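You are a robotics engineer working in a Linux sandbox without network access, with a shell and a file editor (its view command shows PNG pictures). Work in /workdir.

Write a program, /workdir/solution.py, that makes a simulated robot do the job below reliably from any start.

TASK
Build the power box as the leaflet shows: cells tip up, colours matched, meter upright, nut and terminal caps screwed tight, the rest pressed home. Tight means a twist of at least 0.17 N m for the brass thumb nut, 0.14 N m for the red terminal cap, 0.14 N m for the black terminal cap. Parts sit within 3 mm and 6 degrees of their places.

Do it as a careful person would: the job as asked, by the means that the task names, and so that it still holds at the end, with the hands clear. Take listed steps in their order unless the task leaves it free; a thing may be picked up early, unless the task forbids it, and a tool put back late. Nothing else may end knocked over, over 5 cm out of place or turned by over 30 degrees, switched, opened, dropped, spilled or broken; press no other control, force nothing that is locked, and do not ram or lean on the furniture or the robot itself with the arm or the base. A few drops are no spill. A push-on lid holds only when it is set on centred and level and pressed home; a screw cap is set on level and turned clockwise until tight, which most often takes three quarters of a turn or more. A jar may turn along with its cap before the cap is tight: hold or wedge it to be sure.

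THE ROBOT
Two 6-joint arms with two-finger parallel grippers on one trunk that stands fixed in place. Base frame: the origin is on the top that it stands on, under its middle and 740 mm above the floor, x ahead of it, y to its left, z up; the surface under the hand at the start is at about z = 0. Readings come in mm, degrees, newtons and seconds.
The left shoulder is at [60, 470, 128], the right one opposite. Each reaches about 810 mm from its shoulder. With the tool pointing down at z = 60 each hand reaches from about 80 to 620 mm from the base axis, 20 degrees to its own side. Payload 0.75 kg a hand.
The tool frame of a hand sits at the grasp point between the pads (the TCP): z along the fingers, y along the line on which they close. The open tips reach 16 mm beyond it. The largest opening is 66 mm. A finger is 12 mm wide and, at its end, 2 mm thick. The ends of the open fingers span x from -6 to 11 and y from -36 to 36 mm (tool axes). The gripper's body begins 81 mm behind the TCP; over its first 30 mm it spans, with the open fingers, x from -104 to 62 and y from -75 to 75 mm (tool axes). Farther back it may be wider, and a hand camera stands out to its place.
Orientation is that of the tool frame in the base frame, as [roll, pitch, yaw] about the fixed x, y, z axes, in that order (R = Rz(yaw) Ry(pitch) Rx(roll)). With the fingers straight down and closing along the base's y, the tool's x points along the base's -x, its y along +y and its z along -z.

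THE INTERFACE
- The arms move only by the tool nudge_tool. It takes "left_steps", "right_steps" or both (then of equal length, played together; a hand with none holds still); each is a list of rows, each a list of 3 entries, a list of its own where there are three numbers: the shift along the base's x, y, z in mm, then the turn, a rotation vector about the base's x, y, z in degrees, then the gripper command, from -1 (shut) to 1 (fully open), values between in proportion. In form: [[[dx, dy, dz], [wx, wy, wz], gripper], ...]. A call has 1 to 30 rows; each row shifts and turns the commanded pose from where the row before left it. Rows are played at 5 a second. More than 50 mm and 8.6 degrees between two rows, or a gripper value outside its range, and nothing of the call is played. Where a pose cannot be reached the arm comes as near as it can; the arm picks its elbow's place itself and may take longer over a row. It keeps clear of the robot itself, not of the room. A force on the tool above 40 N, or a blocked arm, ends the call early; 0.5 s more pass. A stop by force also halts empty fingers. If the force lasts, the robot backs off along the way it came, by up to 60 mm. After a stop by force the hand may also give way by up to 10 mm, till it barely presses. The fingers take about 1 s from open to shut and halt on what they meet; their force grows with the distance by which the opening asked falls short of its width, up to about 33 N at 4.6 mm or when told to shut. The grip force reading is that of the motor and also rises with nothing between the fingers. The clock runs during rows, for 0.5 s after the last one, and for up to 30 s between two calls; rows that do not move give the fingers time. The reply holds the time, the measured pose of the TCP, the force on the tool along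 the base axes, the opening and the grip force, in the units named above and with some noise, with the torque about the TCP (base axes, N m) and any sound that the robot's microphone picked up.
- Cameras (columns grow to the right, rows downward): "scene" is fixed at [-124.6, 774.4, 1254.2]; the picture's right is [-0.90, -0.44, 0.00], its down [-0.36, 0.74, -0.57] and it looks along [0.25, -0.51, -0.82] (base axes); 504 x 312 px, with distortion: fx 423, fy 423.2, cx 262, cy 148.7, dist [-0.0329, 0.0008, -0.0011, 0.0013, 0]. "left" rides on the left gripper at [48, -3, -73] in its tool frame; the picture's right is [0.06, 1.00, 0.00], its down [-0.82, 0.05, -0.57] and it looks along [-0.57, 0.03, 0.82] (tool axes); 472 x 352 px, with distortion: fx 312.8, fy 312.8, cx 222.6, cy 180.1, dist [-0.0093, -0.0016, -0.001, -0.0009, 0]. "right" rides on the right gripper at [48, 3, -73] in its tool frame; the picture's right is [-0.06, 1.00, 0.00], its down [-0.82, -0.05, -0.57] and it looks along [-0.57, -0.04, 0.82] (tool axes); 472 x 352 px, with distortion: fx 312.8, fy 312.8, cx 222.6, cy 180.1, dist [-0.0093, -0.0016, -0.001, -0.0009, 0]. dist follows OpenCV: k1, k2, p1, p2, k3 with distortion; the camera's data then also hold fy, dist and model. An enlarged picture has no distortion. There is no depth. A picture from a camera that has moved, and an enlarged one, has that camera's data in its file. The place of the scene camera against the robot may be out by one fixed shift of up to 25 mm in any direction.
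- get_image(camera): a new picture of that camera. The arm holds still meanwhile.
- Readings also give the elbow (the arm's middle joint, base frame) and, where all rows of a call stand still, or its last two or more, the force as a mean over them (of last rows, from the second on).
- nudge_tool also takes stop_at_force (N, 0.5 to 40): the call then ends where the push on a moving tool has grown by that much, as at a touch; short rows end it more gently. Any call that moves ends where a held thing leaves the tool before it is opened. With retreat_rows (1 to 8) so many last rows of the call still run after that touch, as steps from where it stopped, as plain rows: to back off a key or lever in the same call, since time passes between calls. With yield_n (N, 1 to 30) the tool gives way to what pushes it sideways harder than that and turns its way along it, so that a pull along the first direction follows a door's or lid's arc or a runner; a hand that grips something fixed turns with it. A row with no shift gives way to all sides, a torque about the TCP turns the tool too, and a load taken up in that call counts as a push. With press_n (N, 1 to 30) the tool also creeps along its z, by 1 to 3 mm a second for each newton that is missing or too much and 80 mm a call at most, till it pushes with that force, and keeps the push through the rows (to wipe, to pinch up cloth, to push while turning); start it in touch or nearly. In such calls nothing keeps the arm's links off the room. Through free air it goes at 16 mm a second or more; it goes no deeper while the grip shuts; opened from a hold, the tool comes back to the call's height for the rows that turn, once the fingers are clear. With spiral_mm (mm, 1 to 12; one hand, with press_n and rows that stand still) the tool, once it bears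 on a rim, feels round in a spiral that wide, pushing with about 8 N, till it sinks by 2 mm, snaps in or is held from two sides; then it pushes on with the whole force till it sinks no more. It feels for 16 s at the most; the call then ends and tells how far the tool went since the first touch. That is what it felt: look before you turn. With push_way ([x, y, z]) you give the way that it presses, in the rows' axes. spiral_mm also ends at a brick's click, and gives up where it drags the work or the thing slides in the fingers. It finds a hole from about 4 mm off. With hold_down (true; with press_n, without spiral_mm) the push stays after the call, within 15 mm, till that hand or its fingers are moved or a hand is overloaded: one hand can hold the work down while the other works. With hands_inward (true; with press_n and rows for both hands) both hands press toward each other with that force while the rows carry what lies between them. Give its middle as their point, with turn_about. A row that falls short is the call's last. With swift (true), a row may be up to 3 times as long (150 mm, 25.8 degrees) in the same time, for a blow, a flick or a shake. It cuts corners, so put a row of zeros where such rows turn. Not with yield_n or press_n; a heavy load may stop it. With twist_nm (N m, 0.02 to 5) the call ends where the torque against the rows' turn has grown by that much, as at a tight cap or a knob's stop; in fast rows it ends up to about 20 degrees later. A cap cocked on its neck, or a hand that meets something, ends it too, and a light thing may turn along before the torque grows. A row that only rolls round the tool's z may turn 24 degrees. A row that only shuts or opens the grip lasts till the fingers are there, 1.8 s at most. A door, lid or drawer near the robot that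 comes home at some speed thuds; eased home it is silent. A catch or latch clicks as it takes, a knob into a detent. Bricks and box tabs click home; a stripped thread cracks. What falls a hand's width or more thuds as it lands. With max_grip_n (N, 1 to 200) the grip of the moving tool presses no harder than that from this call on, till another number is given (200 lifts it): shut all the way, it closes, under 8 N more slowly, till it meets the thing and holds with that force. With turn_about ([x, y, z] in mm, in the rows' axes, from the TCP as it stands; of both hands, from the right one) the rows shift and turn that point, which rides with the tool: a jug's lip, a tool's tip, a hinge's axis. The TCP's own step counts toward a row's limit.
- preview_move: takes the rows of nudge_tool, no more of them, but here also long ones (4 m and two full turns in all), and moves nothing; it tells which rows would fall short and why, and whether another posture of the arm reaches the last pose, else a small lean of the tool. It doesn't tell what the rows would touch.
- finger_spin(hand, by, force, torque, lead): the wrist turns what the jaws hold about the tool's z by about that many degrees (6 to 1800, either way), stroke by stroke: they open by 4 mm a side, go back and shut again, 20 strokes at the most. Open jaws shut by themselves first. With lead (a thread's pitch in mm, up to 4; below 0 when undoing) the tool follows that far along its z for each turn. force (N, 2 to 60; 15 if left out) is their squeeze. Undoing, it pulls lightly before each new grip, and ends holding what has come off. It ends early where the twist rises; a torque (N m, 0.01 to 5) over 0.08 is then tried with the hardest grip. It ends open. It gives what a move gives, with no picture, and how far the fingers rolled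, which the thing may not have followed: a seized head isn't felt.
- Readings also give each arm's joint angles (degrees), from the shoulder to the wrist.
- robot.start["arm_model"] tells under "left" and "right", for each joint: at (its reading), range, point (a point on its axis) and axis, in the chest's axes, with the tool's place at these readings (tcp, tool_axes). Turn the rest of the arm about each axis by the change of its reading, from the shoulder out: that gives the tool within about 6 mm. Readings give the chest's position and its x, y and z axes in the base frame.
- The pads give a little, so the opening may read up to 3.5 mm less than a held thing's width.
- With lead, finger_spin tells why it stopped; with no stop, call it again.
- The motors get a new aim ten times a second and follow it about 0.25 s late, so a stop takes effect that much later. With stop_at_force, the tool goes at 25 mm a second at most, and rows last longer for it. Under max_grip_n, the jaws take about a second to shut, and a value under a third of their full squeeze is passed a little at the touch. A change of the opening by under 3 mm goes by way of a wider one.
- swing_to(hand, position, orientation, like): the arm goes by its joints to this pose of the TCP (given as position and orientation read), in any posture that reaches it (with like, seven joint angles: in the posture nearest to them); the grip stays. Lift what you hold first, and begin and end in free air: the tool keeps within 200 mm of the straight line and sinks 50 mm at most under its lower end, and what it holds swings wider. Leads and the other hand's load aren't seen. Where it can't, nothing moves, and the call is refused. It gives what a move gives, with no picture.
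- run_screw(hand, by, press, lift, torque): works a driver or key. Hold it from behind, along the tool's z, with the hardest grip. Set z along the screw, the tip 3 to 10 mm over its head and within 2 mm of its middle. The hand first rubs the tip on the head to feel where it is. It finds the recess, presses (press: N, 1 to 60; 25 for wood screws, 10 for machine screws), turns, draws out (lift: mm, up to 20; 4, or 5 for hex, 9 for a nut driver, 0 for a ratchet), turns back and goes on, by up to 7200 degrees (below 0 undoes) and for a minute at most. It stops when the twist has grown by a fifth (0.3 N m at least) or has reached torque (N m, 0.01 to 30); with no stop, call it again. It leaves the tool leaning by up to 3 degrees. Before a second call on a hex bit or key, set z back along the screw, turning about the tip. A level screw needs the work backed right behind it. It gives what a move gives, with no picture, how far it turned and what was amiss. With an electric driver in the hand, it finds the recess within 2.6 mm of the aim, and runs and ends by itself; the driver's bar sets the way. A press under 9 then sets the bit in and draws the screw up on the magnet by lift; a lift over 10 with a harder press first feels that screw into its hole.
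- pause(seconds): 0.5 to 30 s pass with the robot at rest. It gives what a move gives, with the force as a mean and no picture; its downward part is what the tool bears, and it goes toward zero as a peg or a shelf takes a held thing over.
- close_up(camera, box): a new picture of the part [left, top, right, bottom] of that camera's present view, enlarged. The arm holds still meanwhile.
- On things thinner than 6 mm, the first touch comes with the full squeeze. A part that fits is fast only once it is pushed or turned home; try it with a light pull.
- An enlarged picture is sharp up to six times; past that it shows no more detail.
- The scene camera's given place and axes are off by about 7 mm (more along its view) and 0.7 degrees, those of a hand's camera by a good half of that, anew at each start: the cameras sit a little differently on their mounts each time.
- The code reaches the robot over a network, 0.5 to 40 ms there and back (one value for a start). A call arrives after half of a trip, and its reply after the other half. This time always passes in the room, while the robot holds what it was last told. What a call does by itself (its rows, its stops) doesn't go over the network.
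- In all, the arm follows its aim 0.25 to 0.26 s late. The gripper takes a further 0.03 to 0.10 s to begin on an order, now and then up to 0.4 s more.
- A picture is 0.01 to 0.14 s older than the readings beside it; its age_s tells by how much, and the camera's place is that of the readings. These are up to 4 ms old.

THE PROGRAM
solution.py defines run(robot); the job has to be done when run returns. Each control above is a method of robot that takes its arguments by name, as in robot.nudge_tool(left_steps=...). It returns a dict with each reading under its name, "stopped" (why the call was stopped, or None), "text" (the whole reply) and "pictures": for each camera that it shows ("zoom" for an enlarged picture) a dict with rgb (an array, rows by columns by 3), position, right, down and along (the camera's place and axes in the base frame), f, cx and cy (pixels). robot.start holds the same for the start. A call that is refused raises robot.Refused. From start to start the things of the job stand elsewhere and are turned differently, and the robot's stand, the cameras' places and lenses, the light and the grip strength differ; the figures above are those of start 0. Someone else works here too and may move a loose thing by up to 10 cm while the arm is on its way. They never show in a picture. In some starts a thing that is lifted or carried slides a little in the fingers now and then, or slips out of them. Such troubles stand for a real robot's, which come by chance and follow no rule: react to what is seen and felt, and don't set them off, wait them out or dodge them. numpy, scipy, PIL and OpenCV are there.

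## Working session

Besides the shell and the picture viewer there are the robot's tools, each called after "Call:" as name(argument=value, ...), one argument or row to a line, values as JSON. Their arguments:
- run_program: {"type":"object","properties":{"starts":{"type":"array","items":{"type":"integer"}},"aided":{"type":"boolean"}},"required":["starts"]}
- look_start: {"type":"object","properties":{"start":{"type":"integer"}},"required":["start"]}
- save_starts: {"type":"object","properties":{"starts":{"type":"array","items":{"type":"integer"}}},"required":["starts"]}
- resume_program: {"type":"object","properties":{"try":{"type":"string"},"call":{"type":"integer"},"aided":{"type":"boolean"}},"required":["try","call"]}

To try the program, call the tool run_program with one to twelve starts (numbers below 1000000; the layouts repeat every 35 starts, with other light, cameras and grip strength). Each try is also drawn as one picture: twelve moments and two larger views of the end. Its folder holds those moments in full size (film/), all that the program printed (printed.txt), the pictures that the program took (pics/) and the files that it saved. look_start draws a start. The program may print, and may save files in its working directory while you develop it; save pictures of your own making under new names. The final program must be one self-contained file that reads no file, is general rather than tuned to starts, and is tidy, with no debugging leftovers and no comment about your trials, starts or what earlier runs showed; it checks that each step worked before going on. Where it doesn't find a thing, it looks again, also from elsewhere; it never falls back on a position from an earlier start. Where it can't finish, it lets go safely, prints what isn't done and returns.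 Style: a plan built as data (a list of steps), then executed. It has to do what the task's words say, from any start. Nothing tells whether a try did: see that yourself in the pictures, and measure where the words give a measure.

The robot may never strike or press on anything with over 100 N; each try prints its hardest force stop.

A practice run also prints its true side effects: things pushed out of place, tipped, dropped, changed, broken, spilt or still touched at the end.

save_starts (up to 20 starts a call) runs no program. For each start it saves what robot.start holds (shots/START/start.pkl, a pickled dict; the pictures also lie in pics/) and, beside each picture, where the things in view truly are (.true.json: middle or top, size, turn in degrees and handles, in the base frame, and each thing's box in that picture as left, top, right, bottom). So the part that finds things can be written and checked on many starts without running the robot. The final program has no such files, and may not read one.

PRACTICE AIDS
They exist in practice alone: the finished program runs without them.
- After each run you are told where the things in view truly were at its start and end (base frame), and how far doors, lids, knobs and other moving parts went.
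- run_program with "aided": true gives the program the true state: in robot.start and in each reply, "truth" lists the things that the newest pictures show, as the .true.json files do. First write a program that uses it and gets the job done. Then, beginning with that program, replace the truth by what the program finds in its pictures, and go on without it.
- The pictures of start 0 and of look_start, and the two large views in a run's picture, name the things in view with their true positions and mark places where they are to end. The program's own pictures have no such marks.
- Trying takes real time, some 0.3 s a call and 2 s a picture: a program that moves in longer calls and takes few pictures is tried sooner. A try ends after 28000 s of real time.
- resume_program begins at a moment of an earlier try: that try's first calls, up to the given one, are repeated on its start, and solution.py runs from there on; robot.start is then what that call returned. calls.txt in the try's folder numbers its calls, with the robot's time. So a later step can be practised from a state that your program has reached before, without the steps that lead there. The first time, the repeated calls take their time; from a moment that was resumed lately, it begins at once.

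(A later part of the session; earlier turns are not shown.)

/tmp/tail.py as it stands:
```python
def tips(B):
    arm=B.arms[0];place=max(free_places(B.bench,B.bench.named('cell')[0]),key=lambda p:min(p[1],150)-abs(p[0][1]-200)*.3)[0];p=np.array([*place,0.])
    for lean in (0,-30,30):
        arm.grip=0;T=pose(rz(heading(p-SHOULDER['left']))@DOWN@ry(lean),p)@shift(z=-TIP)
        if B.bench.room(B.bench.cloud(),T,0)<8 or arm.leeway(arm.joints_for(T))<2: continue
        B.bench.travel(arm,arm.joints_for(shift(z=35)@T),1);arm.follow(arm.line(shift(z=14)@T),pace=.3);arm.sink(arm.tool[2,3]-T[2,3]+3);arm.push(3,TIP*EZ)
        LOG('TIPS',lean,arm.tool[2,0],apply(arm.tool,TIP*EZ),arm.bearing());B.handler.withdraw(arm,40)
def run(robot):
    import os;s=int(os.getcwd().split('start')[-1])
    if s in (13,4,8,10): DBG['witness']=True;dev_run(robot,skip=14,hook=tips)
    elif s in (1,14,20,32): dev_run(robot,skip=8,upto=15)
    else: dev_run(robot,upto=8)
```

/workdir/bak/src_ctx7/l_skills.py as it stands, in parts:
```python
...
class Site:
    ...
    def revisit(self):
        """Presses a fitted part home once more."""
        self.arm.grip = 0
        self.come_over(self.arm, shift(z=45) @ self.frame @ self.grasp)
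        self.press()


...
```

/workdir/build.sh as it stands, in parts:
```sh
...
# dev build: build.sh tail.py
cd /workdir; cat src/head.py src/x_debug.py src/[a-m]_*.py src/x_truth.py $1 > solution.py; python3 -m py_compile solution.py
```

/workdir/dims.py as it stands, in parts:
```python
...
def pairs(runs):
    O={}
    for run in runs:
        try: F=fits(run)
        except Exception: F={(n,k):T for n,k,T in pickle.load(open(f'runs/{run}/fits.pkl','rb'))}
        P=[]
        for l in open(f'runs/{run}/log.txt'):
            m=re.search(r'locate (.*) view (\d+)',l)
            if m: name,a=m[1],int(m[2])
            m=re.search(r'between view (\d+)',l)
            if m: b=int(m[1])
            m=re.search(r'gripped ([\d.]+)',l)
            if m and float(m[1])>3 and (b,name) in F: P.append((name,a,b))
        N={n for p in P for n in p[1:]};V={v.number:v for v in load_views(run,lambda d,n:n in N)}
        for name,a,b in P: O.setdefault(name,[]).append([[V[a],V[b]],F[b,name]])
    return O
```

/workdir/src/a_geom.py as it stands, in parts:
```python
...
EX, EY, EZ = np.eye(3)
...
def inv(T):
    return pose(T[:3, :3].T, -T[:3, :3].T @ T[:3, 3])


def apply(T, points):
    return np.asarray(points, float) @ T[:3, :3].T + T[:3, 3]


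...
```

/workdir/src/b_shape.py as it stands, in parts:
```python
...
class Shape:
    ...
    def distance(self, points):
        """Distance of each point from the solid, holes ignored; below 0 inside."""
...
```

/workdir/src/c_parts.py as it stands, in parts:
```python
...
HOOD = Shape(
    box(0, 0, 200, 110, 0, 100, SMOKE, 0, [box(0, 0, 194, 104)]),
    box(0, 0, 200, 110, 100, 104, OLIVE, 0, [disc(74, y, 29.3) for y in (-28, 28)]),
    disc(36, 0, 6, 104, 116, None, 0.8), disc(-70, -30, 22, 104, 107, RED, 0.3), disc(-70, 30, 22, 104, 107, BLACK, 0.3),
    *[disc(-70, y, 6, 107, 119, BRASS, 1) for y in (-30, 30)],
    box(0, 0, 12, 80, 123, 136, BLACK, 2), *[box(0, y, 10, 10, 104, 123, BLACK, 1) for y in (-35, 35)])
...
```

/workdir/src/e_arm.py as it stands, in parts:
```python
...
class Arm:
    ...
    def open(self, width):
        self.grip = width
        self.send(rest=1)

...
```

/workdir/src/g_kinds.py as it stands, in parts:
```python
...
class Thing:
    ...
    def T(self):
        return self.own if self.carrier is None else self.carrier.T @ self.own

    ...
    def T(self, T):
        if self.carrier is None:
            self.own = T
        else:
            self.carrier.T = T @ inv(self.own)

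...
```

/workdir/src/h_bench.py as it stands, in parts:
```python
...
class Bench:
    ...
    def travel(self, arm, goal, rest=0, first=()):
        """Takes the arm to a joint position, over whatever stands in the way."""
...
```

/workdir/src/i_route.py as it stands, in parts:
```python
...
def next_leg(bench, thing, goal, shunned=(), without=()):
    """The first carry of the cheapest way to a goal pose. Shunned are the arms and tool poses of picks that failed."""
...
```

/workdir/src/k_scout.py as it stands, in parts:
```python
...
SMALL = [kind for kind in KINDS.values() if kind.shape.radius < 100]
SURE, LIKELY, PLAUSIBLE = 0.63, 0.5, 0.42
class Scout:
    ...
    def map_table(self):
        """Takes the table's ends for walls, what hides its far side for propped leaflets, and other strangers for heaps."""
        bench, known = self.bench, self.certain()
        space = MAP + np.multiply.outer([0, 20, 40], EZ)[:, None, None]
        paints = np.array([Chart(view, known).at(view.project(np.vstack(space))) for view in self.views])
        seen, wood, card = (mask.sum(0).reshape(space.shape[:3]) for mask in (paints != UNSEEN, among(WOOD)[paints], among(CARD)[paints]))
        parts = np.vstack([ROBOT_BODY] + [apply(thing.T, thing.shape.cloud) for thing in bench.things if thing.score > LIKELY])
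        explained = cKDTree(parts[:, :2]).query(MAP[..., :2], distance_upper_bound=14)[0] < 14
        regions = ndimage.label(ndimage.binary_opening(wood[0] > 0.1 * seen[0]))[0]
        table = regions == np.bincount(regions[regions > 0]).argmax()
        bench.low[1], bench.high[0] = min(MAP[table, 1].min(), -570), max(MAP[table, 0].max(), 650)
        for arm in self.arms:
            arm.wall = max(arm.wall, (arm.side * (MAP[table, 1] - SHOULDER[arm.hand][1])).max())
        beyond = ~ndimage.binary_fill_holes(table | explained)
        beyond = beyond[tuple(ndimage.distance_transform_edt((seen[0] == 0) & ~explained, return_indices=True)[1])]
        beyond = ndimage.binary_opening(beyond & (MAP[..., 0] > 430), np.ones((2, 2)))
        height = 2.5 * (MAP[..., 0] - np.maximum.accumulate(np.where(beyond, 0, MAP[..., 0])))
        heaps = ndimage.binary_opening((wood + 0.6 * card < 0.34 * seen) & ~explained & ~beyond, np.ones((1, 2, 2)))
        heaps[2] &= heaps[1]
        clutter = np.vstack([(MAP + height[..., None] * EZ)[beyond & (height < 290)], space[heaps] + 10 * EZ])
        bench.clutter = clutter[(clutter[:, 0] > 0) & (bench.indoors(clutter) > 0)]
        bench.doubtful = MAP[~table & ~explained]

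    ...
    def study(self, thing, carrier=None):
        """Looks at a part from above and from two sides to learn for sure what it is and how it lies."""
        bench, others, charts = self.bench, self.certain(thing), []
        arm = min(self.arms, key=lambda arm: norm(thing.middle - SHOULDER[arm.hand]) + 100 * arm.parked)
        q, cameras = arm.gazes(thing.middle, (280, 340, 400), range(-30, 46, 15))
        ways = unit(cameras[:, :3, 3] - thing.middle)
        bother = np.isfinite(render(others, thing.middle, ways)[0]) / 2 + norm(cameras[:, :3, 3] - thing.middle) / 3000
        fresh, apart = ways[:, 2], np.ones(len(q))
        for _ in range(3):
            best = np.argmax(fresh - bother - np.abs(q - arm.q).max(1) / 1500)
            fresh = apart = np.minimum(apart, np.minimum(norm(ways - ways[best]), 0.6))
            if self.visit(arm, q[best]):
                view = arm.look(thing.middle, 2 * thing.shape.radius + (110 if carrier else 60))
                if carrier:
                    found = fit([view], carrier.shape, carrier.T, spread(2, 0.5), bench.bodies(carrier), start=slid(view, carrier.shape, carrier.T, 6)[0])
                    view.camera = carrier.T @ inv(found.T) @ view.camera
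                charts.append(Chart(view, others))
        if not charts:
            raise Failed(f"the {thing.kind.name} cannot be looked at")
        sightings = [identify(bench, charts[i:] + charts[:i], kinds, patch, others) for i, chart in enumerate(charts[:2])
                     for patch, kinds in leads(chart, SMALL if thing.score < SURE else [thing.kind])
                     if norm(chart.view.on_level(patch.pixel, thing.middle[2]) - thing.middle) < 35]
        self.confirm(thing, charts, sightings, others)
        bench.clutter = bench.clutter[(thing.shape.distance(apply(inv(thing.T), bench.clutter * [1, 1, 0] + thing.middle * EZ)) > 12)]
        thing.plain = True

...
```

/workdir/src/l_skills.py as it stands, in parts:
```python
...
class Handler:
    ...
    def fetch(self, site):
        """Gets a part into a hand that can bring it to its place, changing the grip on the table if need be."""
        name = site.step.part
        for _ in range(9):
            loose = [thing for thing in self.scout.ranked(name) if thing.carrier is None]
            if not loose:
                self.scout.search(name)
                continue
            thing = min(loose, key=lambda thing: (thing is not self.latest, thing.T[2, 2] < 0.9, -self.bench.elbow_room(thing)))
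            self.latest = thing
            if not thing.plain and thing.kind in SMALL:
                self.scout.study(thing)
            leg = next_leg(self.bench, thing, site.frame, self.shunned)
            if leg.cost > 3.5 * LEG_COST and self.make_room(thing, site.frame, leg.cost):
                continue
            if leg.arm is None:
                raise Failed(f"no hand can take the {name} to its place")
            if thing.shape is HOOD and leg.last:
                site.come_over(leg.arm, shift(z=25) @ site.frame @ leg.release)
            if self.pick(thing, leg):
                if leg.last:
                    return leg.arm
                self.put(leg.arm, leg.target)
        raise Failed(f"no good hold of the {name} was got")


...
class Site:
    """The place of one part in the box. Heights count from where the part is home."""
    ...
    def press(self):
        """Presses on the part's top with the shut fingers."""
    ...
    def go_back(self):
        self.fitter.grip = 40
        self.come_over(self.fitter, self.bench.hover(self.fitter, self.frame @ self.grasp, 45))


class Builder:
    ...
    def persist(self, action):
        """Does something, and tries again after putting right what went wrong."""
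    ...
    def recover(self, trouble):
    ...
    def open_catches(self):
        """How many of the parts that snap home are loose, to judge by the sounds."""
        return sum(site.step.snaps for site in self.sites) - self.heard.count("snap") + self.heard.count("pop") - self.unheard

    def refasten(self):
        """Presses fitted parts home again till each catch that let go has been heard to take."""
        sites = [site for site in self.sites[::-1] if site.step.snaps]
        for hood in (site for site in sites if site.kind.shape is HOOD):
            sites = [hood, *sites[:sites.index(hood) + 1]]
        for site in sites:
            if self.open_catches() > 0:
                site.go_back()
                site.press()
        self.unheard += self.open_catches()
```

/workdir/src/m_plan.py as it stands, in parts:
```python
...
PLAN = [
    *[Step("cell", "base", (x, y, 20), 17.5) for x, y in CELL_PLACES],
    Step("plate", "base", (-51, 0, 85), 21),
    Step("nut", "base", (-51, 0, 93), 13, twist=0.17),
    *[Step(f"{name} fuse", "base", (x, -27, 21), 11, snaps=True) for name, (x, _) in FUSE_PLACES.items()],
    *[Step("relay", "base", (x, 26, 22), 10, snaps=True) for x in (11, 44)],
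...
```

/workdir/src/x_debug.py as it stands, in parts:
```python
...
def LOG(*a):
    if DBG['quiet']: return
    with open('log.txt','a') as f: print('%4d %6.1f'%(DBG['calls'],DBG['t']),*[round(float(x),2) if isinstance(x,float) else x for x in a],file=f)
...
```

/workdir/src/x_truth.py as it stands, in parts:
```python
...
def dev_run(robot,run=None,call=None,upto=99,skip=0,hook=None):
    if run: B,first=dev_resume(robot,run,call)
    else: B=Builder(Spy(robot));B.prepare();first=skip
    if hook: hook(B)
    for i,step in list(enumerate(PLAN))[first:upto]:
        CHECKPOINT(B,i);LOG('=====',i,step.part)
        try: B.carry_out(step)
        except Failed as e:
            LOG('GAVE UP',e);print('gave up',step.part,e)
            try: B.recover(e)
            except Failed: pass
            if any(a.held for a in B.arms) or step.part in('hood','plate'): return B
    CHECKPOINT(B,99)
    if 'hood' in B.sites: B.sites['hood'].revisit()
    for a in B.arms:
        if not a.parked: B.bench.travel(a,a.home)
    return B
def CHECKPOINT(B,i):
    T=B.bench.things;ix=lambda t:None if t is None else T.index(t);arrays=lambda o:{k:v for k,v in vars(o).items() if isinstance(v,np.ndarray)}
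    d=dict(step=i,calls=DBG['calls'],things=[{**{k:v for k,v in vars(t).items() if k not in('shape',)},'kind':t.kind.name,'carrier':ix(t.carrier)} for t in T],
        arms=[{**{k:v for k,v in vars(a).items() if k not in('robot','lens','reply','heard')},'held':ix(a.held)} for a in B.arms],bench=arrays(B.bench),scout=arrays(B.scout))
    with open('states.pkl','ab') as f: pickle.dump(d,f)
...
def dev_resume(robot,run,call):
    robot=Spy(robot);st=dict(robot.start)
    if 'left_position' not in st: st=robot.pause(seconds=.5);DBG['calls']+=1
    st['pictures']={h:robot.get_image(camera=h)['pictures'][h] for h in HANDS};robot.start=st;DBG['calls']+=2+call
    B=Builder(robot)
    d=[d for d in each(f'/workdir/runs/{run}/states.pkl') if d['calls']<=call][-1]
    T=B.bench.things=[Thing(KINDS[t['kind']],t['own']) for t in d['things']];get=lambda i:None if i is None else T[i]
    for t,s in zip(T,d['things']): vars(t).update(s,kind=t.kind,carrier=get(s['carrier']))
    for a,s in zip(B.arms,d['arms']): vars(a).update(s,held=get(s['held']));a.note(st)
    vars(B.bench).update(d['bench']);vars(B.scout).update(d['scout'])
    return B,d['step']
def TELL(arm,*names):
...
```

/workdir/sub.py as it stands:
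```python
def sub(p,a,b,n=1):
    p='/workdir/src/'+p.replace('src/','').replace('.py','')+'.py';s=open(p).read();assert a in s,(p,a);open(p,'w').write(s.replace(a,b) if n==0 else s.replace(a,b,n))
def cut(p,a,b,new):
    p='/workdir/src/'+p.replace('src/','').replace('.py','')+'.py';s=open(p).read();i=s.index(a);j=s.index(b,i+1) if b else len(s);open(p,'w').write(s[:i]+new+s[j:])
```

```bash
cd /workdir && cat src/g_kinds.py src/h_bench.py src/i_route.py
```

```text
# ---------------------------------------------------------------- how the parts can be held and laid down

Grip = namedtuple("Grip", "axis width point cost")
Grasps = namedtuple("Grasps", "poses widths costs")

ROUND = 15
UPRIGHT, OVERTURNED, ON_FACE, ON_BACK, ON_LEFT, ON_RIGHT = np.eye(3), ry(180), ry(90), ry(-90), rx(90), rx(-90)


class Kind:
    """A sort of part. Patches of the colours in marks give it away, and it looks the same after a turn by period.
    It may be found upright or as in falls, also raised to its perches."""

    def __init__(self, name, shape, marks, period=360, grips=(), falls=(), perches=()):
        self.name, self.shape, self.marks, self.period, self.grips = name, shape, marks, period, grips
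        self.rests, self.perches = [UPRIGHT, *falls], perches
        self.stands = [R for R in self.rests if R is not OVERTURNED and not (R is UPRIGHT and shape is CHARGER)]
        self.round = shape.prisms[0].round
        self.dial = self.round and period > ROUND

    def resting(self, R, x, y, floor=0.0):
        """The pose with the part's middle over a place and its lowest point on the floor."""
        middle = R @ self.shape.middle
        return pose(R, (x - middle[0], y - middle[1], floor - (self.shape.corners @ R[2]).min()))

    def grasps(self):
        """Tool poses in the part's frame, in families whose members differ by the part's symmetry."""
        poses, widths, costs = [], [], []
        for grip in self.grips:
            first = -EZ if abs(grip.axis[2]) < 0.5 else EX
            turns = range(0, self.period, 15) if self.round else (0,)
            sides = (1,) if self.round or (self.period < 360 and abs(grip.axis[2]) < 0.5) else (1, -1)
            for turn, side, lean, (bite, extra) in itertools.product(turns, sides, (-4, 4, *range(0, 360, 9)),
                                                                     ((5, 0), (2, 3), (-0.5, 7))):
                y, z = grip.axis * side, rot(grip.axis * lean) @ first
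                poses.append(pose(rz(turn)) @ pose(np.column_stack([np.cross(y, z), y, z]), grip.point) @ shift(-PAD[0], 0, bite - TIP))
                widths.append(grip.width)
                costs.append(grip.cost + extra)
        spins = np.array([pose(rz(a)) for a in range(0, 360, self.period)])
        return Grasps(spins @ np.array(poses)[:, None], np.array(widths), np.array(costs))


def across(axis, width, *heights, cost=0.0):
    """Grips on the part's axis at some heights, the best first."""
    return [Grip(axis, width, EZ * z, cost + rank) for rank, z in enumerate(heights)]


NEUTRAL = (BLACK, WHITE)
KINDS = {kind.name: kind for kind in (
    Kind("base", BASE, []),
    Kind("tray", TRAY, [(CARD,)]),
    Kind("hood", HOOD, [(OLIVE,)], 360, across(EX, 12, 127)),
    Kind("cell", CELL, [(GREEN, OLIVE)], ROUND, across(EY, 18, 51, 56, 60), falls=[ON_FACE]),
    Kind("plate", PLATE, [(ORANGE,)], 180, across(EY, 60, 6.5), perches=[10]),
    Kind("nut", NUT, [(YELLOW,)], ROUND, across(EY, 25, 10.5), falls=[ON_FACE, OVERTURNED]),
    Kind("wider nut", WIDER_NUT, [(YELLOW,)], ROUND),
    *[Kind(f"{name} fuse", fuse_shape(colour), [(colour,)], 180,
           across(EX, 9, 23, 27) + across(EY, 29, 23, 27, cost=1) + across(EZ, 33, 16.5, cost=5),
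           falls=[ON_FACE, ON_LEFT, OVERTURNED]) for name, (_, colour) in FUSE_PLACES.items()],
    Kind("relay", RELAY, [NEUTRAL, (BLACK,)], 90, across(EY, 25, 24, 29), falls=[ON_FACE, OVERTURNED]),
    Kind("charger", CHARGER, [(GREEN, OLIVE), NEUTRAL], 180,
         [Grip(EX, 16, np.array([0, y, 42]), abs(y) / 10) for y in (0, -14, 14)]
         + [Grip(EZ, 55, np.array([0, y, 27.5]), abs(y) / 10) for y in (0, -14, 14)],
         falls=[ON_FACE, ON_LEFT, OVERTURNED]),
    Kind("knob", KNOB, [(ORANGE,)], ROUND, across(EY, 22, 10.5), falls=[ON_FACE]),
    Kind("outlet", OUTLET, [(BLUE,)], 180, across(EY, 36, 21), falls=[ON_FACE, OVERTURNED]),
    Kind("meter", METER, [NEUTRAL], 360, across(EY, 36, 21), falls=[ON_FACE, OVERTURNED]),
    Kind("red cap", cap_shape(RED), [(RED,)], ROUND, across(EY, 24, 10), falls=[ON_FACE]),
    Kind("black cap", cap_shape(BLACK), [NEUTRAL, (BLACK,)], ROUND, across(EY, 24, 10), falls=[ON_FACE]))}


class Thing:
    """One part. Once it is built in, its pose is relative to what carries it. Plain means that its pose is beyond doubt."""

    def __init__(self, kind, T, score=1.0):
        self.kind, self.shape, self.own, self.carrier, self.score, self.plain = kind, kind.shape, T, None, score, False

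    @property
    def T(self):
        return self.own if self.carrier is None else self.carrier.T @ self.own

    @T.setter
    def T(self, T):
        if self.carrier is None:
            self.own = T
        else:
            self.carrier.T = T @ inv(self.own)

    @property
    def middle(self):
        return apply(self.T, self.shape.middle)


# ---------------------------------------------------------------- what stands on the table, and moving among it

ROBOT_BODY = np.concatenate([
    Shape(disc(0, 0, 104, 0, 30), disc(0, 0, 80, 30, 70), disc(-10, 0, 60, 70, 250), disc(-40, 0, 70, 250, 500)).cloud[::3],
    *[Shape(disc(x, y, 200, 0, 20), disc(x, y, 130, 20, 150)).cloud[::2] for x, y, _ in SHOULDER.values()]])


class Bench:
    def __init__(self, arms):
        self.arms, self.things = arms, []
        self.clutter, self.doubtful = np.zeros((0, 3)), np.zeros((0, 3))
        self.low, self.high = np.array([-120.0, -570.0]), np.array([700.0, 700.0])

    def named(self, name):
        return [thing for thing in self.things if thing.kind.name == name]

    def standing(self, *without):
        return [t for t in self.things if t not in without and all(t is not arm.held for arm in self.arms)]

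    def bodies(self, *without):
        return [(thing.shape, thing.T) for thing in self.standing(*without)]

    def cloud(self, *without):
        clouds = [apply(T, shape.cloud) for shape, T in self.bodies(*without)]
        return np.concatenate([ROBOT_BODY, self.clutter, *clouds]).astype(np.float32)

    def elbow_room(self, thing):
        return norm(self.cloud(thing) - thing.middle - 15 * EZ).min()

    def floors(self, view, pixel):
        """The heights at which a part that shows at a pixel may rest, the likeliest first."""
        eye, ray, place = view.camera[:3, 3], view.rays([pixel]), view.on_level(pixel, 20)
        large = [(shape, T) for shape, T in self.bodies() if shape.radius > 45 and shape is not TRAY]
        top = eye[2] + render(large, eye, ray)[0][0] * ray[0, 2]
        for tray in self.named("tray"):
            edge, holder = TRAY.distance(apply(inv(tray.T), [[*place[:2], tray.T[2, 3] + z] for z in (2.5, 16)]))
            if edge < 0:
                return [5] if holder > 4 else [5, 20]
        return [0] if top < 0 else [0, 20, 35] if top < 40 else [0, top]

    def uneven(self, place):
        return any(shape.distance(apply(inv(T), [place]))[0] < 35 for shape, T in self.bodies() if shape in (TRAY, BASE))

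    def indoors(self, points):
        """How far points keep from the walls."""
        return np.minimum(points[..., :2] - self.low, self.high - points[..., :2]).min(-1)

    def room(self, cloud, tool, opening, load=None):
        """The least distance, up to 30 mm, between the gripper with its load (shape, hold) and the cloud."""
        lowest = lowest_point(tool, load)
        near = cloud[(cloud[:, 2] > lowest - 30) & (np.abs(cloud[:, 0] - tool[0, 3]) < 240)
                     & (np.abs(cloud[:, 1] - tool[1, 3]) < 240)]
        local = apply(inv(tool), near)
        room = gripper_distance(local, opening).min(initial=30.0)
        if load:
            local = apply(inv(load[1]), local)
            room = load[0].distance(local[norm(local - load[0].middle) < load[0].radius + 30]).min(initial=room)
        return room

    def arm_room(self, cloud, arm, q):
        elbow, wrist, _ = links(arm.hand, q)
        tool, high = arm.tool_at(q), cloud[cloud[:, 2] > wrist[2] - 75]
        along = np.clip((high - wrist) @ unit(elbow - wrist), 0, FOREARM)
        forearm = norm(high - wrist - np.outer(along, unit(elbow - wrist))).min(initial=99.0) - 45
        walls, floor = self.indoors(apply(tool, BODY_CORNERS)).min(), lowest_point(tool, arm.load) + 5
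        return min(self.room(cloud, tool, max(arm.opening, arm.grip), arm.load), forearm, walls, floor, trunk_room(tool))

    def travel(self, arm, goal, rest=0, first=()):
        """Takes the arm to a joint position, over whatever stands in the way."""
        for other in self.arms:
            if other is not arm and not other.parked and goal is not arm.home:
                self.travel(other, other.home)
        cloud, start = self.cloud(), first[-1] if len(first) else arm.q
        ends = [(arm.tool_at(q), self.arm_room(cloud, arm, q)) for q in (arm.q, goal)]
        choices = []
        for swerve, level in itertools.product((0, 20, 40), (0, 70, 100, 130, 160, 190, 230, 290)):
            up, down = [start, *raised(arm, start, level)], [goal, *raised(arm, goal, level)]
            detour = [(up[-1] + down[-1]) / 2 + np.eye(6)[0] * swerve * arm.side] if swerve else []
            stations = [*first, *up[1:], *detour, *down[::-1]]
            aims = np.vstack([arm.q, arm.timetable(stations), goal])
            slack = np.inf
            for q in np.vstack([(aims[:-2] + aims[1:-1] + aims[2:]) / 3, (aims[:-2] + aims[1:-1]) / 2]):
                tool = arm.tool_at(q)
                need = min(18, *(room - 4 + 0.3 * norm(tool[:2, 3] - T[:2, 3]) for T, room in ends))
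                slack = min(slack, self.arm_room(cloud, arm, q) - need)
                if slack < -14:
                    break
            choices.append((slack - swerve / 10, stations))
            if slack >= 0:
                break
        slack, stations = max(choices, key=lambda choice: choice[0])
        LOG("  travel", arm.hand, goal, "level", level, swerve, "slack", slack)  #DBG
        if slack < -14:
            raise Failed(f"no free way for the {arm.hand} arm")
        arm.parked = False
        arm.follow(stations, 0.6 if arm.held else 1.0, rest)
        arm.parked = goal is arm.home

    def hover(self, arm, tool, least):
        """The nearest pose, at least so far from a tool pose, that is well clear of everything:
        over it with a load, and else behind it."""
        cloud, way = self.cloud(), EZ if arm.held else -tool[:3, 2]
        poses = [shift(*(way * distance)) @ tool for distance in np.arange(least, least + 130, 10)]
        poses = poses[:1] + [T for T in poses[1:] if arm.leeway(arm.joints_for(T)) > -4]
        return max(poses, key=lambda T: min(self.room(cloud, T, max(arm.opening * bool(arm.held), arm.grip), arm.load), 10))


def lowest_point(tool, load=None):
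    points = [TIP_CORNERS, BODY_CORNERS] + ([apply(load[1], load[0].corners)] if load else [])
    return (np.concatenate(points) @ tool[2, :3]).min() + tool[2, 3]


def raised(arm, q, level):
    """Joint positions that lift the tool from q till its lowest point is at a level, leaning it if need be."""
    tool, stations = arm.tool_at(q), []
    height = level - lowest_point(tool, arm.load)
    outward = arm.outward(tool[:3, 3])
    leans = np.array([about(rot(outward * lean), tool[:3, 3]) @ tool for lean in sorted(range(-30, 60, 3), key=abs)])
    for up in np.linspace(0, height, int(height / 45) + 2)[1:] if height > 3 else ():
        options = arm.joints_for(shift(z=up) @ leans)
        stations += list(options[(arm.leeway(options) > -4) & (np.abs(options - q).max(1) < 90)][:1])
    return stations


# ---------------------------------------------------------------- choosing hands, grasps and places to change grip

Leg = namedtuple("Leg", "cost arm pick width target release last", defaults=[None] * 6)

LEG_COST = 25.0


class Stop:
    """A pose of a part, with the cost of each grasp of it for each arm. Care tells how much accuracy counts there."""

    def __init__(self, bench, thing, T, care, opening, toll=0.0):
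        self.bench, self.thing, self.T, self.opening = bench, thing, T, opening
        self.grasps, self.checked = thing.kind.grasps, set()
        up = self.grasps.poses[..., :3, :].swapaxes(-1, -2) @ T[2, :3]
        height = up[..., 3] + T[2, 3] - min(apply(T, thing.shape.corners)[:, 2].min(), 0)
        tips, body = (height + (up[..., :3] @ corners.T).min(-1) for corners in (TIP_CORNERS, BODY_CORNERS))
        tips -= np.abs(up[..., 1]) * (self.grasps.widths[:, None] + opening) / 2
        some = (np.abs(up[..., 1]) < 0.55) & (up[..., 2] < -0.42) & (tips > 0.3) & (body > 8)
        tools = T @ self.grasps.poses[some]
        lean, slant = (np.degrees(np.arccos(np.clip(-tools[:, 2, :3] @ way, -1, 1))) for way in (EZ, SIGHT))
        walls = bench.indoors(tools[:, None, :3, 3] + BODY_CORNERS @ tools[:, :3, :3].swapaxes(1, 2)).min(1)
        trunk = trunk_room(tools)
        toll = (toll + care * (lean ** 2 / 300 + np.maximum(slant - 50, 0) ** 2 / 150) + 30 * tools[:, 2, 1] ** 2
                + np.maximum(25 - trunk, 0) ** 2 / 15)
        self.costs = np.full((2, *some.shape), np.inf, np.float32)
        for costs, arm in zip(self.costs, bench.arms):
            q = arm.joints_for(tools)
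            left = np.minimum(arm.leeway(q), arm.leeway(arm.joints_for(shift(z=45) @ tools)) + 2)
            stretch = 1 / np.sin(np.radians(np.clip(q[:, 2] - ELBOW_BEND, 1, 90))) - 1
            cost = (toll + 7 * care * stretch + np.maximum(10 - left, 0) ** 2 / 25 + np.maximum(35 - q[:, 4], 0) / 5
                    + np.abs(q[:, 5]) / 60)
            costs[some] = np.where((left > 0) & (walls > 10) & (trunk > -4), cost, np.inf)
        self.best = self.costs.min(-1)

    def check(self, family, cloud):
        """Adds the cost of tight room to a family of grasps; tells whether that was still to do."""
        if family in self.checked:
            return False
        self.checked.add(family)
        opening = min(self.grasps.widths[family] + self.opening, WIDEST)
        for spin in np.flatnonzero(np.isfinite(self.costs[:, family]).any(0)):
            room = self.bench.room(cloud, self.T @ self.grasps.poses[family, spin], opening)
            self.costs[:, family, spin] += 30 / (1 + room) if room > 0 else 30 - 25 * room if room > -3 else np.inf
        self.best[:, family] = self.costs[:, family].min(-1)
        return True

    def grasp(self, hand, family):
        return self.grasps.poses[family, self.costs[hand, family].argmin()]


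def free_places(bench, thing):
    """Some well spread places on the table with room around them."""
    grid = np.stack(np.meshgrid(np.arange(100, 480, 15.0), np.arange(-400, 401, 15.0)), -1).reshape(-1, 2)
    room = cKDTree(np.vstack([bench.cloud(thing), bench.doubtful])[:, :2]).query(grid)[0] - norm(thing.shape.high[:2])
    wishes = [thing.middle[:2], (190, 0), *[(x, y * side) for side in (1, -1)
                                            for x, y in ((150, 90), (300, 130), (170, 220), (360, 330))]]
    best = {np.argmax(np.minimum(room, 65) - norm(grid - wish) / 4 - 1000 * (room < 15)) for wish in wishes}
    return [(grid[i], room[i]) for i in best if room[i] >= 15]


def places_aside(bench, thing, crowded):
    """A few poses to which a thing could be moved to make room around a crowded one, the best first."""
    block = Shape(box(0, 0, *2 * thing.shape.high[:2], 0, thing.shape.high[2]))

    def room(T, points):
        return block.distance(apply(inv(T), points * [1, 1, 0] + thing.middle * EZ))

    others = np.vstack([bench.cloud(thing), bench.doubtful[room(thing.T, bench.doubtful) > 35]])
    others, freed = others[room(thing.T, others) < 240], apply(crowded.T, crowded.shape.cloud)
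    choices = []
    for way, turn in itertools.product(square(0, 8, 18).reshape(-1, 2), (0, -15, 15)):
        T = shift(*way) @ about(rz(turn), thing.middle) @ thing.T
        T[2, 3] -= apply(T, thing.shape.corners)[:, 2].min()
        free, gained = min(room(T, others).min(), 25), min(room(T, freed).min(), 70)
        if free > 8 and gained > room(thing.T, freed).min() + 12:
            choices.append((gained + free - norm(way) / 10 - abs(turn) / 10, T))
    return [T for _, T in sorted(choices, key=lambda choice: -choice[0])[:40:5]]


def next_leg(bench, thing, goal, shunned=(), without=()):
    """The first carry of the cheapest way to a goal pose. Shunned are the arms and tool poses of picks that failed."""
    kind, cloud = thing.kind, bench.cloud(thing, *without)

    def search(stops, most):
        stops = [start, end, *stops]
        while True:
            table = np.array([stop.best for stop in stops]).reshape(len(stops), -1)
            carry = LEG_COST + np.tile(kind.grasps.costs, 2) + np.repeat([3.0 * arm.parked for arm in bench.arms],
                                                                        len(kind.grasps.costs))
            cost, routes = np.where(np.arange(len(stops)) == 0, 0.0, np.inf), [[] for _ in stops]
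            for _ in range(most):
                lifted = cost[:, None] + table
                laid = lifted.min(0) + carry + table
                sources, ways = lifted.argmin(0), laid.argmin(1)
                routes = [routes[sources[way]] + [(sources[way], way, to)] if laid[to, way] < cost[to] else routes[to]
                          for to, way in enumerate(ways)]
                cost = np.minimum(cost, laid.min(1))
            route = [(stops[a], *divmod(way, len(kind.grasps.costs)), stops[b]) for a, way, b in routes[1]]
            if not any([stop.check(family, cloud) for a, _, family, b in route for stop in (a, b)]):
                return cost[1], route

    start, end = Stop(bench, thing, thing.T, 1, 10), Stop(bench, thing, goal, 3, 3)
    for arm, tool in shunned:
        alike = np.einsum("...ij,ij", (thing.T @ kind.grasps.poses)[..., :3, :3], tool[:3, :3]) > 2.8
        start.costs[bench.arms.index(arm)] += 12 * alike
        start.best = start.costs.min(-1)
    cost, route = search([], 1)
    if cost > 2 * LEG_COST + 25:
        stops = []
        for (place, room), R in itertools.product(free_places(bench, thing), kind.stands):
            toll = 60 / room + 20 * (kind.round and R is not UPRIGHT)
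            for yaw in range(0, kind.period if R is UPRIGHT else 360, 30):
                stops.append(Stop(bench, thing, kind.resting(rz(yaw) @ R, *place), 1, 12, toll))
        cost, route = search(stops, 4)
    LOG("route", kind.name, "%.0f" % cost, [(HANDS[h], PS(a.T @ a.grasp(h, f)), PS(b.T @ b.grasp(h, f))) for a, h, f, b in route])  #DBG
    DBG["route"] = cost, route  #DBG
    if not route:
        return Leg(np.inf)
    _, hand, family, target = route[0]
    return Leg(cost, bench.arms[hand], start.grasp(hand, family), kind.grasps.widths[family], target.T,
               target.grasp(hand, family), target is end)
```

```bash
cd /workdir && cat > /tmp/e.py <<'EOF'
exec(open('/workdir/sub.py').read())
sub('src/k_scout.py','''for thing in bench.things if thing.score > LIKELY])''','''for thing in bench.things
                                          if thing.score > LIKELY or thing.kind not in SMALL])''')
sub('src/k_scout.py','''        bench.clutter = bench.clutter[(thing.shape.distance(apply(inv(thing.T), bench.clutter * [1, 1, 0] + thing.middle * EZ)) > 12)]
''','')
sub('src/h_bench.py','''    def elbow_room(self, thing):''','''    def clear_around(self, thing, margin):
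        """Forgets the unknown clutter next to a part, which is most likely the part itself."""
        level = self.clutter * [1, 1, 0] + thing.middle * EZ
        self.clutter = self.clutter[thing.shape.distance(apply(inv(thing.T), level)) > margin]

    def elbow_room(self, thing):''')
sub('src/l_skills.py','''            leg = next_leg(self.bench, thing, site.frame, self.shunned)
''','''            self.bench.clear_around(thing, 12)
            leg = next_leg(self.bench, thing, site.frame, self.shunned)
''')
sub('src/l_skills.py','''            if leg.arm is None:
''','''            if leg.arm is None:
                self.bench.clear_around(thing, 35)
''')
sub('src/l_skills.py','''        self.unheard += self.open_catches()
''','''        self.unheard += self.open_catches()

    def finish(self):
        """Presses the hood once more, since the work on top of it can loosen it."""
        hood = next(site for site in self.sites if site.kind.shape is HOOD)
        hood.go_back()
        hood.press()

    def stand_back(self):
        """Lays down what the hands still hold, and takes them clear of the work."""
        self.recover(None)
        for arm in self.arms:
            if not arm.parked:
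                self.bench.travel(arm, arm.home)
''')
sub('src/x_truth.py','''    CHECKPOINT(B,99)
    if 'hood' in B.sites: B.sites['hood'].revisit()
    for a in B.arms:
        if not a.parked: B.bench.travel(a,a.home)
    return B''','''        except Exception:
            import traceback;LOG('CRASH',traceback.format_exc());print('crash',step.part,traceback.format_exc()[-300:])
            try: B.recover(None)
            except Exception: return B
            if step.part in('hood','plate'): return B
    CHECKPOINT(B,99)
    if upto>20: B.persist(B.finish)
    B.persist(B.stand_back);LOG('END',B.heard,B.unheard)
    return B''')
sub('src/x_truth.py','''bench=arrays(B.bench),scout=arrays(B.scout))''','''bench=arrays(B.bench),scout=arrays(B.scout),heard=list(B.heard),unheard=B.unheard,
        sites=[(PLAN.index(s.step),ix(s.thing),B.arms.index(s.fitter),s.grasp) for s in B.sites])''')
sub('src/x_truth.py','''    return B,d['step']''','''    B.heard[:]=d['heard'];B.unheard=d['unheard']
    for i,t,a,g in d['sites']:
        s=Site(B.handler,PLAN[i]);s.thing,s.arm,s.fitter,s.grasp=T[t],B.arms[a],B.arms[a],g;B.sites.append(s)
    return B,d['step']''')
EOF
./py /tmp/e.py && echo 'def run(robot): dev_run(robot)' > /tmp/tail.py && ./build.sh /tmp/tail.py && cat st && cat src/j_find.py
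```

```text
#!/bin/bash
# st RUNPREFIX : one line a step: taps, troubles
for d in runs/$1*; do echo -n "${d#runs/}: "; awk '/=====/{printf "| %s%s@%s ",substr($5,1,3),substr($6,1,1),$1} /SUNK/{printf "t"} /spiralled/{printf "S"} / put /{printf "P"} /PRESSED/{printf "p"} / stroke [0-9]+ /{printf "w"} / survey /{printf "?"} /heard: pop/{printf "(pop)"} /heard: thud/{printf "(thud)"} /crack/{printf "(CRACK)"} /passed its limit/&&!/TROUBLE|GAVE/{printf "(F)"} /TROUBLE/{s=$0;sub(/.*TROUBLE (the )?/,"",s);printf "[%s:%s]",$1,substr(s,1,ENVIRON["W"]?ENVIRON["W"]:26)} /GAVE UP/{printf "GAVEUP"} END{print " end@"$1}' $d/log.txt; done
# ---------------------------------------------------------------- finding things in pictures

def among(*colours):
    """A table that tells of each paint whether it is one of these."""
    return np.isin(np.arange(UNSEEN + 1), [PAINTS.index(colour) for colour in colours])


def paint_credits():
    """By paint expected (last row: just outside a thing) and paint seen: the credit won and the credit at stake."""
    won, stake = np.eye(UNSEEN + 2, UNSEEN + 1), np.ones((UNSEEN + 2, UNSEEN + 1))
    for expected, seen, credit in ((GREEN, OLIVE, 0.9), (BLACK, WHITE, 0.6), (WHITE, BLACK, 0.4), (WHITE, CARD, 0.5),
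                                   (RED, ORANGE, 0.3), (ORANGE, RED, 0.3), (ORANGE, YELLOW, 0.3), (YELLOW, ORANGE, 0.4),
                                   (BLUE, BLACK, 0.6), (GREEN, BLACK, 0.4), (OLIVE, BLACK, 0.4), (CARD, WOOD, 0.3),
                                   (GREEN, CARD, 0.4)):
        won[PAINTS.index(expected), PAINTS.index(seen)] = credit
    stake[:PAINTS.index(BLACK), PAINTS.index(WHITE)] = 0.3  # glints and lettering
    stake[-1] = 0.6 * ~GROUND
    won[UNSEEN], stake[UNSEEN] = 0.5 * among(*NEUTRAL), 0.5  # bare metal
    stake[:, UNSEEN] = 0
    return won, stake


GROUND = among(WOOD, CARD)
SHADES = {GREY: (), BLACK: (BLUE,), None: (), OLIVE: (OLIVE, GREEN), ORANGE: (ORANGE, RED)}
CREDIT, STAKE = paint_credits()
Patch = namedtuple("Patch", "colours pixel area cut")
Match = namedtuple("Match", "T score share")


def white_balance(views):
    """The gains that give the table top, which fills most of the views, its own colour."""
    rgb = np.concatenate([view.smooth[::5, ::5][view.hidden[::5, ::5] == 0] for view in views])
    light, hue = tone(rgb)[:, 0], tone(rgb)[:, 1:]
    wood = (hue > [0.12, 0.26]).all(1) & (light > 4)
    for width in (0.12, 0.07):
        wood = (norm(hue - np.median(hue[wood], 0)) < width) & (light > 4)
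    return WOOD / np.median(rgb[wood & (light >= np.percentile(light[wood], 40))], 0)


def grown(mask, pixels):
    return cv2.dilate(mask.astype(np.uint8), cv2.getStructuringElement(cv2.MORPH_ELLIPSE, (2 * pixels + 1,) * 2)) > 0


class Chart:
    """A view sorted by paint, from which the things that are known get struck."""

    def __init__(self, view, known=()):
        self.view, self.eye = view, view.camera[:3, 3]
        self.paints = np.where(view.hidden, UNSEEN, paint(view.smooth * view.arm.gains)).astype(np.uint8)
        self.fringe = grown(np.pad(view.hidden[1:-1, 1:-1], 1, constant_values=1), 3)
        for shape, T in known:
            self.strike(shape, T)

    def at(self, pixels):
        return cv2.remap(self.paints, pixels.astype(np.float32), None, cv2.INTER_NEAREST, borderValue=UNSEEN)

    def strike(self, shape, T):
        """Blanks a thing out; of one so large that a part may lie on it, only the paints that may be its own."""
        corners = self.view.project(apply(T, shape.corners))
        (left, top), (right, bottom) = np.clip([corners.min(0) - 9, corners.max(0) + 9], 0, self.view.size).astype(int)
        part = self.paints[top:bottom, left:right]
        if not part.size:
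            return
        rays = self.view.rays(np.dstack(np.meshgrid(range(left, right, 2), range(top, bottom, 2))) + 0.5)
        depth, hit, _ = shape.cast(apply(inv(T), self.eye), rays.reshape(-1, 3) @ T[:3, :3])
        for colour in {prism.colour for prism in shape.prisms} - {CARD}:
            covered = np.isfinite(depth) & np.array([prism.colour == colour for prism in shape.prisms])[hit]
            covered = cv2.resize(covered.reshape(rays.shape[:2]).astype(np.uint8), part.shape[::-1])
            own = among(*NEUTRAL, *SHADES.get(colour, PAINTS) if shape.radius > 45 else PAINTS)
            part[grown(covered, int(1.5 + 2 * self.view.scale(T[:3, 3]))) & own[part]] = UNSEEN

    def patches(self, colours):
        """Each patch of these colours: its middle pixel, its area in square mm, and whether the view cuts it."""
        mask = cv2.erode(among(*colours)[self.paints].astype(np.uint8), np.ones((2, 2)))
        bridge = int(1 + 3 * self.view.scale(self.view.on_level(self.view.size / 2, 20)))
        v, u = np.nonzero(mask)
        owner = cv2.connectedComponents(grown(mask, bridge).astype(np.uint8))[1][v, u] - 1
        counts = np.bincount(owner)
        middles = np.column_stack([np.bincount(owner, u), np.bincount(owner, v)]) / counts[:, None] - 0.5
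        return [Patch(colours, pixel, count / self.view.scale(self.view.on_level(pixel, 20)) ** 2, cut > 0.03 * count)
                for pixel, count, cut in zip(middles, counts, np.bincount(owner, self.fringe[v, u]))]

    def match(self, shape, T, reach, patch=None):
        """Slides a body by up to reach mm to where its paints agree best, after laying its marks on a patch.
        Gives the pose, the agreement from 0 to 1, and the share of the body that is in view."""
        view, middle = self.view, apply(T, shape.middle)
        scale, centre = view.scale(middle), view.project(middle)
        stride = max(1.0, shape.radius * scale / 17)
        half, slack = int(1.2 * shape.radius * scale / stride) + 5, int(reach * scale / stride) + 1
        if not np.all(np.abs(centre - view.size / 2) < view.size / 2 + half * stride / 2):
            return Match(T, 0.0, 0.0)
        grid = square(centre, half, stride)
        depth, colour, _ = render([(shape, T)], self.eye, view.rays(grid.reshape(-1, 2)))
        inside, expected = np.isfinite(depth).reshape(grid.shape[:2]), paint(colour).reshape(grid.shape[:2])
        expected[grown(inside, 5) & ~grown(inside, 1)] = UNSEEN + 1
        marked = among(*patch.colours)[np.minimum(expected, UNSEEN)] if patch else inside
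        if not marked.any():
            return Match(T, 0.0, 0.0)
        centre = centre + patch.pixel - grid[marked].mean(0) if patch else centre
        counted = expected != UNSEEN
        seen = np.lib.stride_tricks.sliding_window_view(self.at(square(centre, half + slack, stride)), inside.shape)
        pairs = expected[counted].astype(np.intp) * (UNSEEN + 1) + seen[:, :, counted]
        scores = CREDIT.take(pairs).sum(-1) / (STAKE.take(pairs).sum(-1) + 0.1 * inside.sum())
        row, column = np.unravel_index(scores.argmax(), scores.shape)
        place = view.on_level(centre + (np.array([column, row]) - slack) * stride, middle[2])
        return Match(shift(*(place - middle)) @ T, 1.1 * scores.max(), np.mean(seen[row, column][inside] != UNSEEN))


def guesses(charts, kind, patch, floors):
    """The poses of a part whose paints best explain a patch of the first chart, each with what speaks against it beforehand."""
    matches = []
    for (rank, R), floor in itertools.product(enumerate(kind.rests), floors):
        place = charts[0].view.on_level(patch.pixel, apply(kind.resting(R, 0, 0, floor), kind.shape.middle)[2])
        doubt = 0.03 * rank + 0.02 * floors.index(floor) * (len(charts) == 1)
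        for yaw in range(0, kind.period if abs(R[2, 2]) > 0.5 else 360, 10 if kind.shape.radius > 45 else 15):
            match = charts[0].match(kind.shape, kind.resting(rz(yaw) @ R, *place[:2], floor), kind.shape.radius / 5, patch)
            score = np.mean([match.score] + [chart.match(kind.shape, match.T, 4).score for chart in charts[1:]])
            matches.append(((rank, floor, yaw // 60), (score - 2 * doubt, doubt, kind, match.T)))
    best = dict(sorted(matches, key=lambda entry: entry[1][0]))
    return sorted(best.values(), key=lambda guess: -guess[0])[:6]


def examine(bench, charts, kind, T, others, reach=4.0):
    """Fits a part of this kind near a pose and scores how well its paints and edges agree.
    Seen from several sides, it may also lie askew or at another height."""
    views, shape, matches = [chart.view for chart in charts], kind.shape, []
    start = slid(views[0], shape, T, reach, others)[0]
    trials = [(start, spread((8 + reach, 8 + reach, 0.7), (3, 3, 12) if bench.uneven(T[:3, 3]) else (1, 1, 12)), 0.0)]
    if len(views) > 1:
        trials += [(moved(start, shape.middle, np.array([0, 0, 0, *tilt, 0])), spread(10, 15), 0.04)
                   for tilt in ((0, 0), (18, 0), (-18, 0), (0, 18), (0, -18))]
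    for start, prior, doubt in trials:
        found = fit(views, shape, T, prior, others, reaches=(14, 10, 6, 3) if doubt else (10, 6, 3), start=start, pitch=5)
        if kind.dial and found.score > 0.2:
            found = fit(views, shape, dialled(views[0], kind, found.T), prior, others, reaches=(5, 3), pitch=5)
        edges = found.score if len(views) == 1 else np.mean(
            [fit([view], shape, found.T, spread(0.5, 0.3), others, reaches=(5, 3), pitch=5).score for view in views])
        paints, share = np.mean([chart.match(shape, found.T, 0)[1:] for chart in charts], 0)
        DBG.setdefault("alt", []).append((kind.name, found.T, paints, edges, share))  #DBG
        matches.append(Match(found.T, 0.4 * paints + 0.6 * edges - doubt, share))
    return max(matches, key=lambda match: match.score)


def dialled(view, kind, T):
    """The pose of a round part, turned till the marks on its face lie where the view shows them."""
    face = square(0, 14).reshape(-1, 2)
    face = np.column_stack([face, np.full(len(face), kind.shape.high[2])])[norm(face) < 14]
    marks = tone(kind.shape.colours[kind.shape.cast(1e4 * EZ, face - 1e4 * EZ)[1]])[:, 0]
    poses = [T @ pose(rz(turn)) for turn in np.arange(0, kind.period, 3) - kind.period / 2]
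    pixels = view.project(np.array([apply(turned, face) for turned in poses]))
    light = np.ma.array(sample(view.tone(0.8)[..., 0], pixels), mask=~view.shows(pixels.reshape(-1, 2)))
    return poses[np.argmax(((light - light.mean(1)[:, None]) * (marks - marks.mean())).mean(1))]


def identify(bench, charts, kinds, patch, others):
    """The part and pose that best explain a patch of the first chart; None if there is none."""
    floors = bench.floors(charts[0].view, patch.pixel)
    options = sorted(((score - 0.04 * rank, *rest) for kind in kinds
                      for rank, (score, *rest) in enumerate(guesses(charts, kind, patch, [*kind.perches, *floors]))),
                     key=lambda guess: -guess[0])
    things = []
    for score, doubt, kind, T in options[:10]:
        if score > max(0.3, options[0][0] - 0.33):
            found = examine(bench, charts, kind, T, others)
            things.append(Thing(kind, found.T, found.score * (0.45 + 0.55 * found.share) - doubt))
    return max(things, key=lambda thing: thing.score, default=None)


def leads(chart, kinds):
    """The patches that lie on the table and could be parts of these kinds, each with the kinds that suit it."""
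    found = []
    for colours in sorted({colours for kind in kinds for colours in kind.marks}, key=lambda colours: (BLACK in colours, -len(colours))):
        for patch in chart.patches(colours):
            place = chart.view.on_level(patch.pixel, 20)
            suited = [kind for kind in kinds if colours in kind.marks and 0.06 < patch.area / kind.shape.radius ** 2 < 3.5
                      and (patch.area > 6000 if kind.shape.radius > 100 else not patch.cut)]
            around = chart.at(square(patch.pixel, 6, (20 + patch.area ** 0.5) * chart.view.scale(place) / 6))
            foreign = np.sum(~GROUND[around] & (around != UNSEEN))
            if suited and foreign < max(3 * GROUND[around].sum(), 0.2 * around.size) and norm(TABLE - place).min() < 150:
                found.append((patch, suited))
    return found


def clash(a, b):
    """Whether two things claim the same place."""
    margin = 4 if a.kind in SMALL and b.kind in SMALL else 20 * (a.kind is b.kind)
    return any(p.shape.distance(apply(inv(p.T), [q.middle]))[0] < margin for p, q in ((a, b), (b, a))
               if (p.shape is TRAY) == (q.shape is TRAY))


def spot_base(chart):
    """The base, told by its row of red, blue and yellow sockets; None where it does not show."""
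    reds, blues, yellows = ([chart.view.on_level(patch.pixel, 34) for patch in chart.patches([colour]) if 60 < patch.area < 1800]
                            for colour in (RED, BLUE, YELLOW))
    matches = [chart.match(BASE, pose(rz(heading(yellow - red) + turn), blue) @ shift(-27, 27, -34), 10)
               for red, blue, yellow in itertools.product(reds, blues, yellows)
               if 28 < norm(yellow - red) < 58 and norm((red + yellow) / 2 - blue) < 10 for turn in range(-20, 21, 5)]
    best = max((m for m in matches if m.score > 0.6 and m.share > 0.4), key=lambda m: m.score, default=None)
    return best and best.T
```

```bash
cd /workdir && cat > names.py <<'EOF'
import sys,dis,builtins,types,importlib.util,re
src=open(sys.argv[1] if len(sys.argv)>1 else 'solution.py').read();g={'__name__':'x'};code=compile(src,'s','exec');exec(code,g)
used=set()
def walk(c):
    for i in dis.get_instructions(c):
        if i.opname in('LOAD_GLOBAL','LOAD_NAME'):
            used.add(i.argval)
            if i.opname=='LOAD_GLOBAL' and i.argval not in g and not hasattr(builtins,i.argval): print('undefined',i.argval,c.co_name)
    for k in c.co_consts:
        if isinstance(k,types.CodeType): walk(k)
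walk(code)
print('unused',[k for k in g if k not in used and not k.startswith('__')])
print('unused methods',[m for m in set(re.findall(r'    def (\w+)',src)) if len(re.findall(r'\b'+m+r'\b',src))<2])
EOF
./py names.py
```

```text
unused ['time', 'wrap', 'ON_BACK', 'ON_RIGHT', 'dev_leaflet', 'TELL', 'run']
unused methods ['__getattr__']
```

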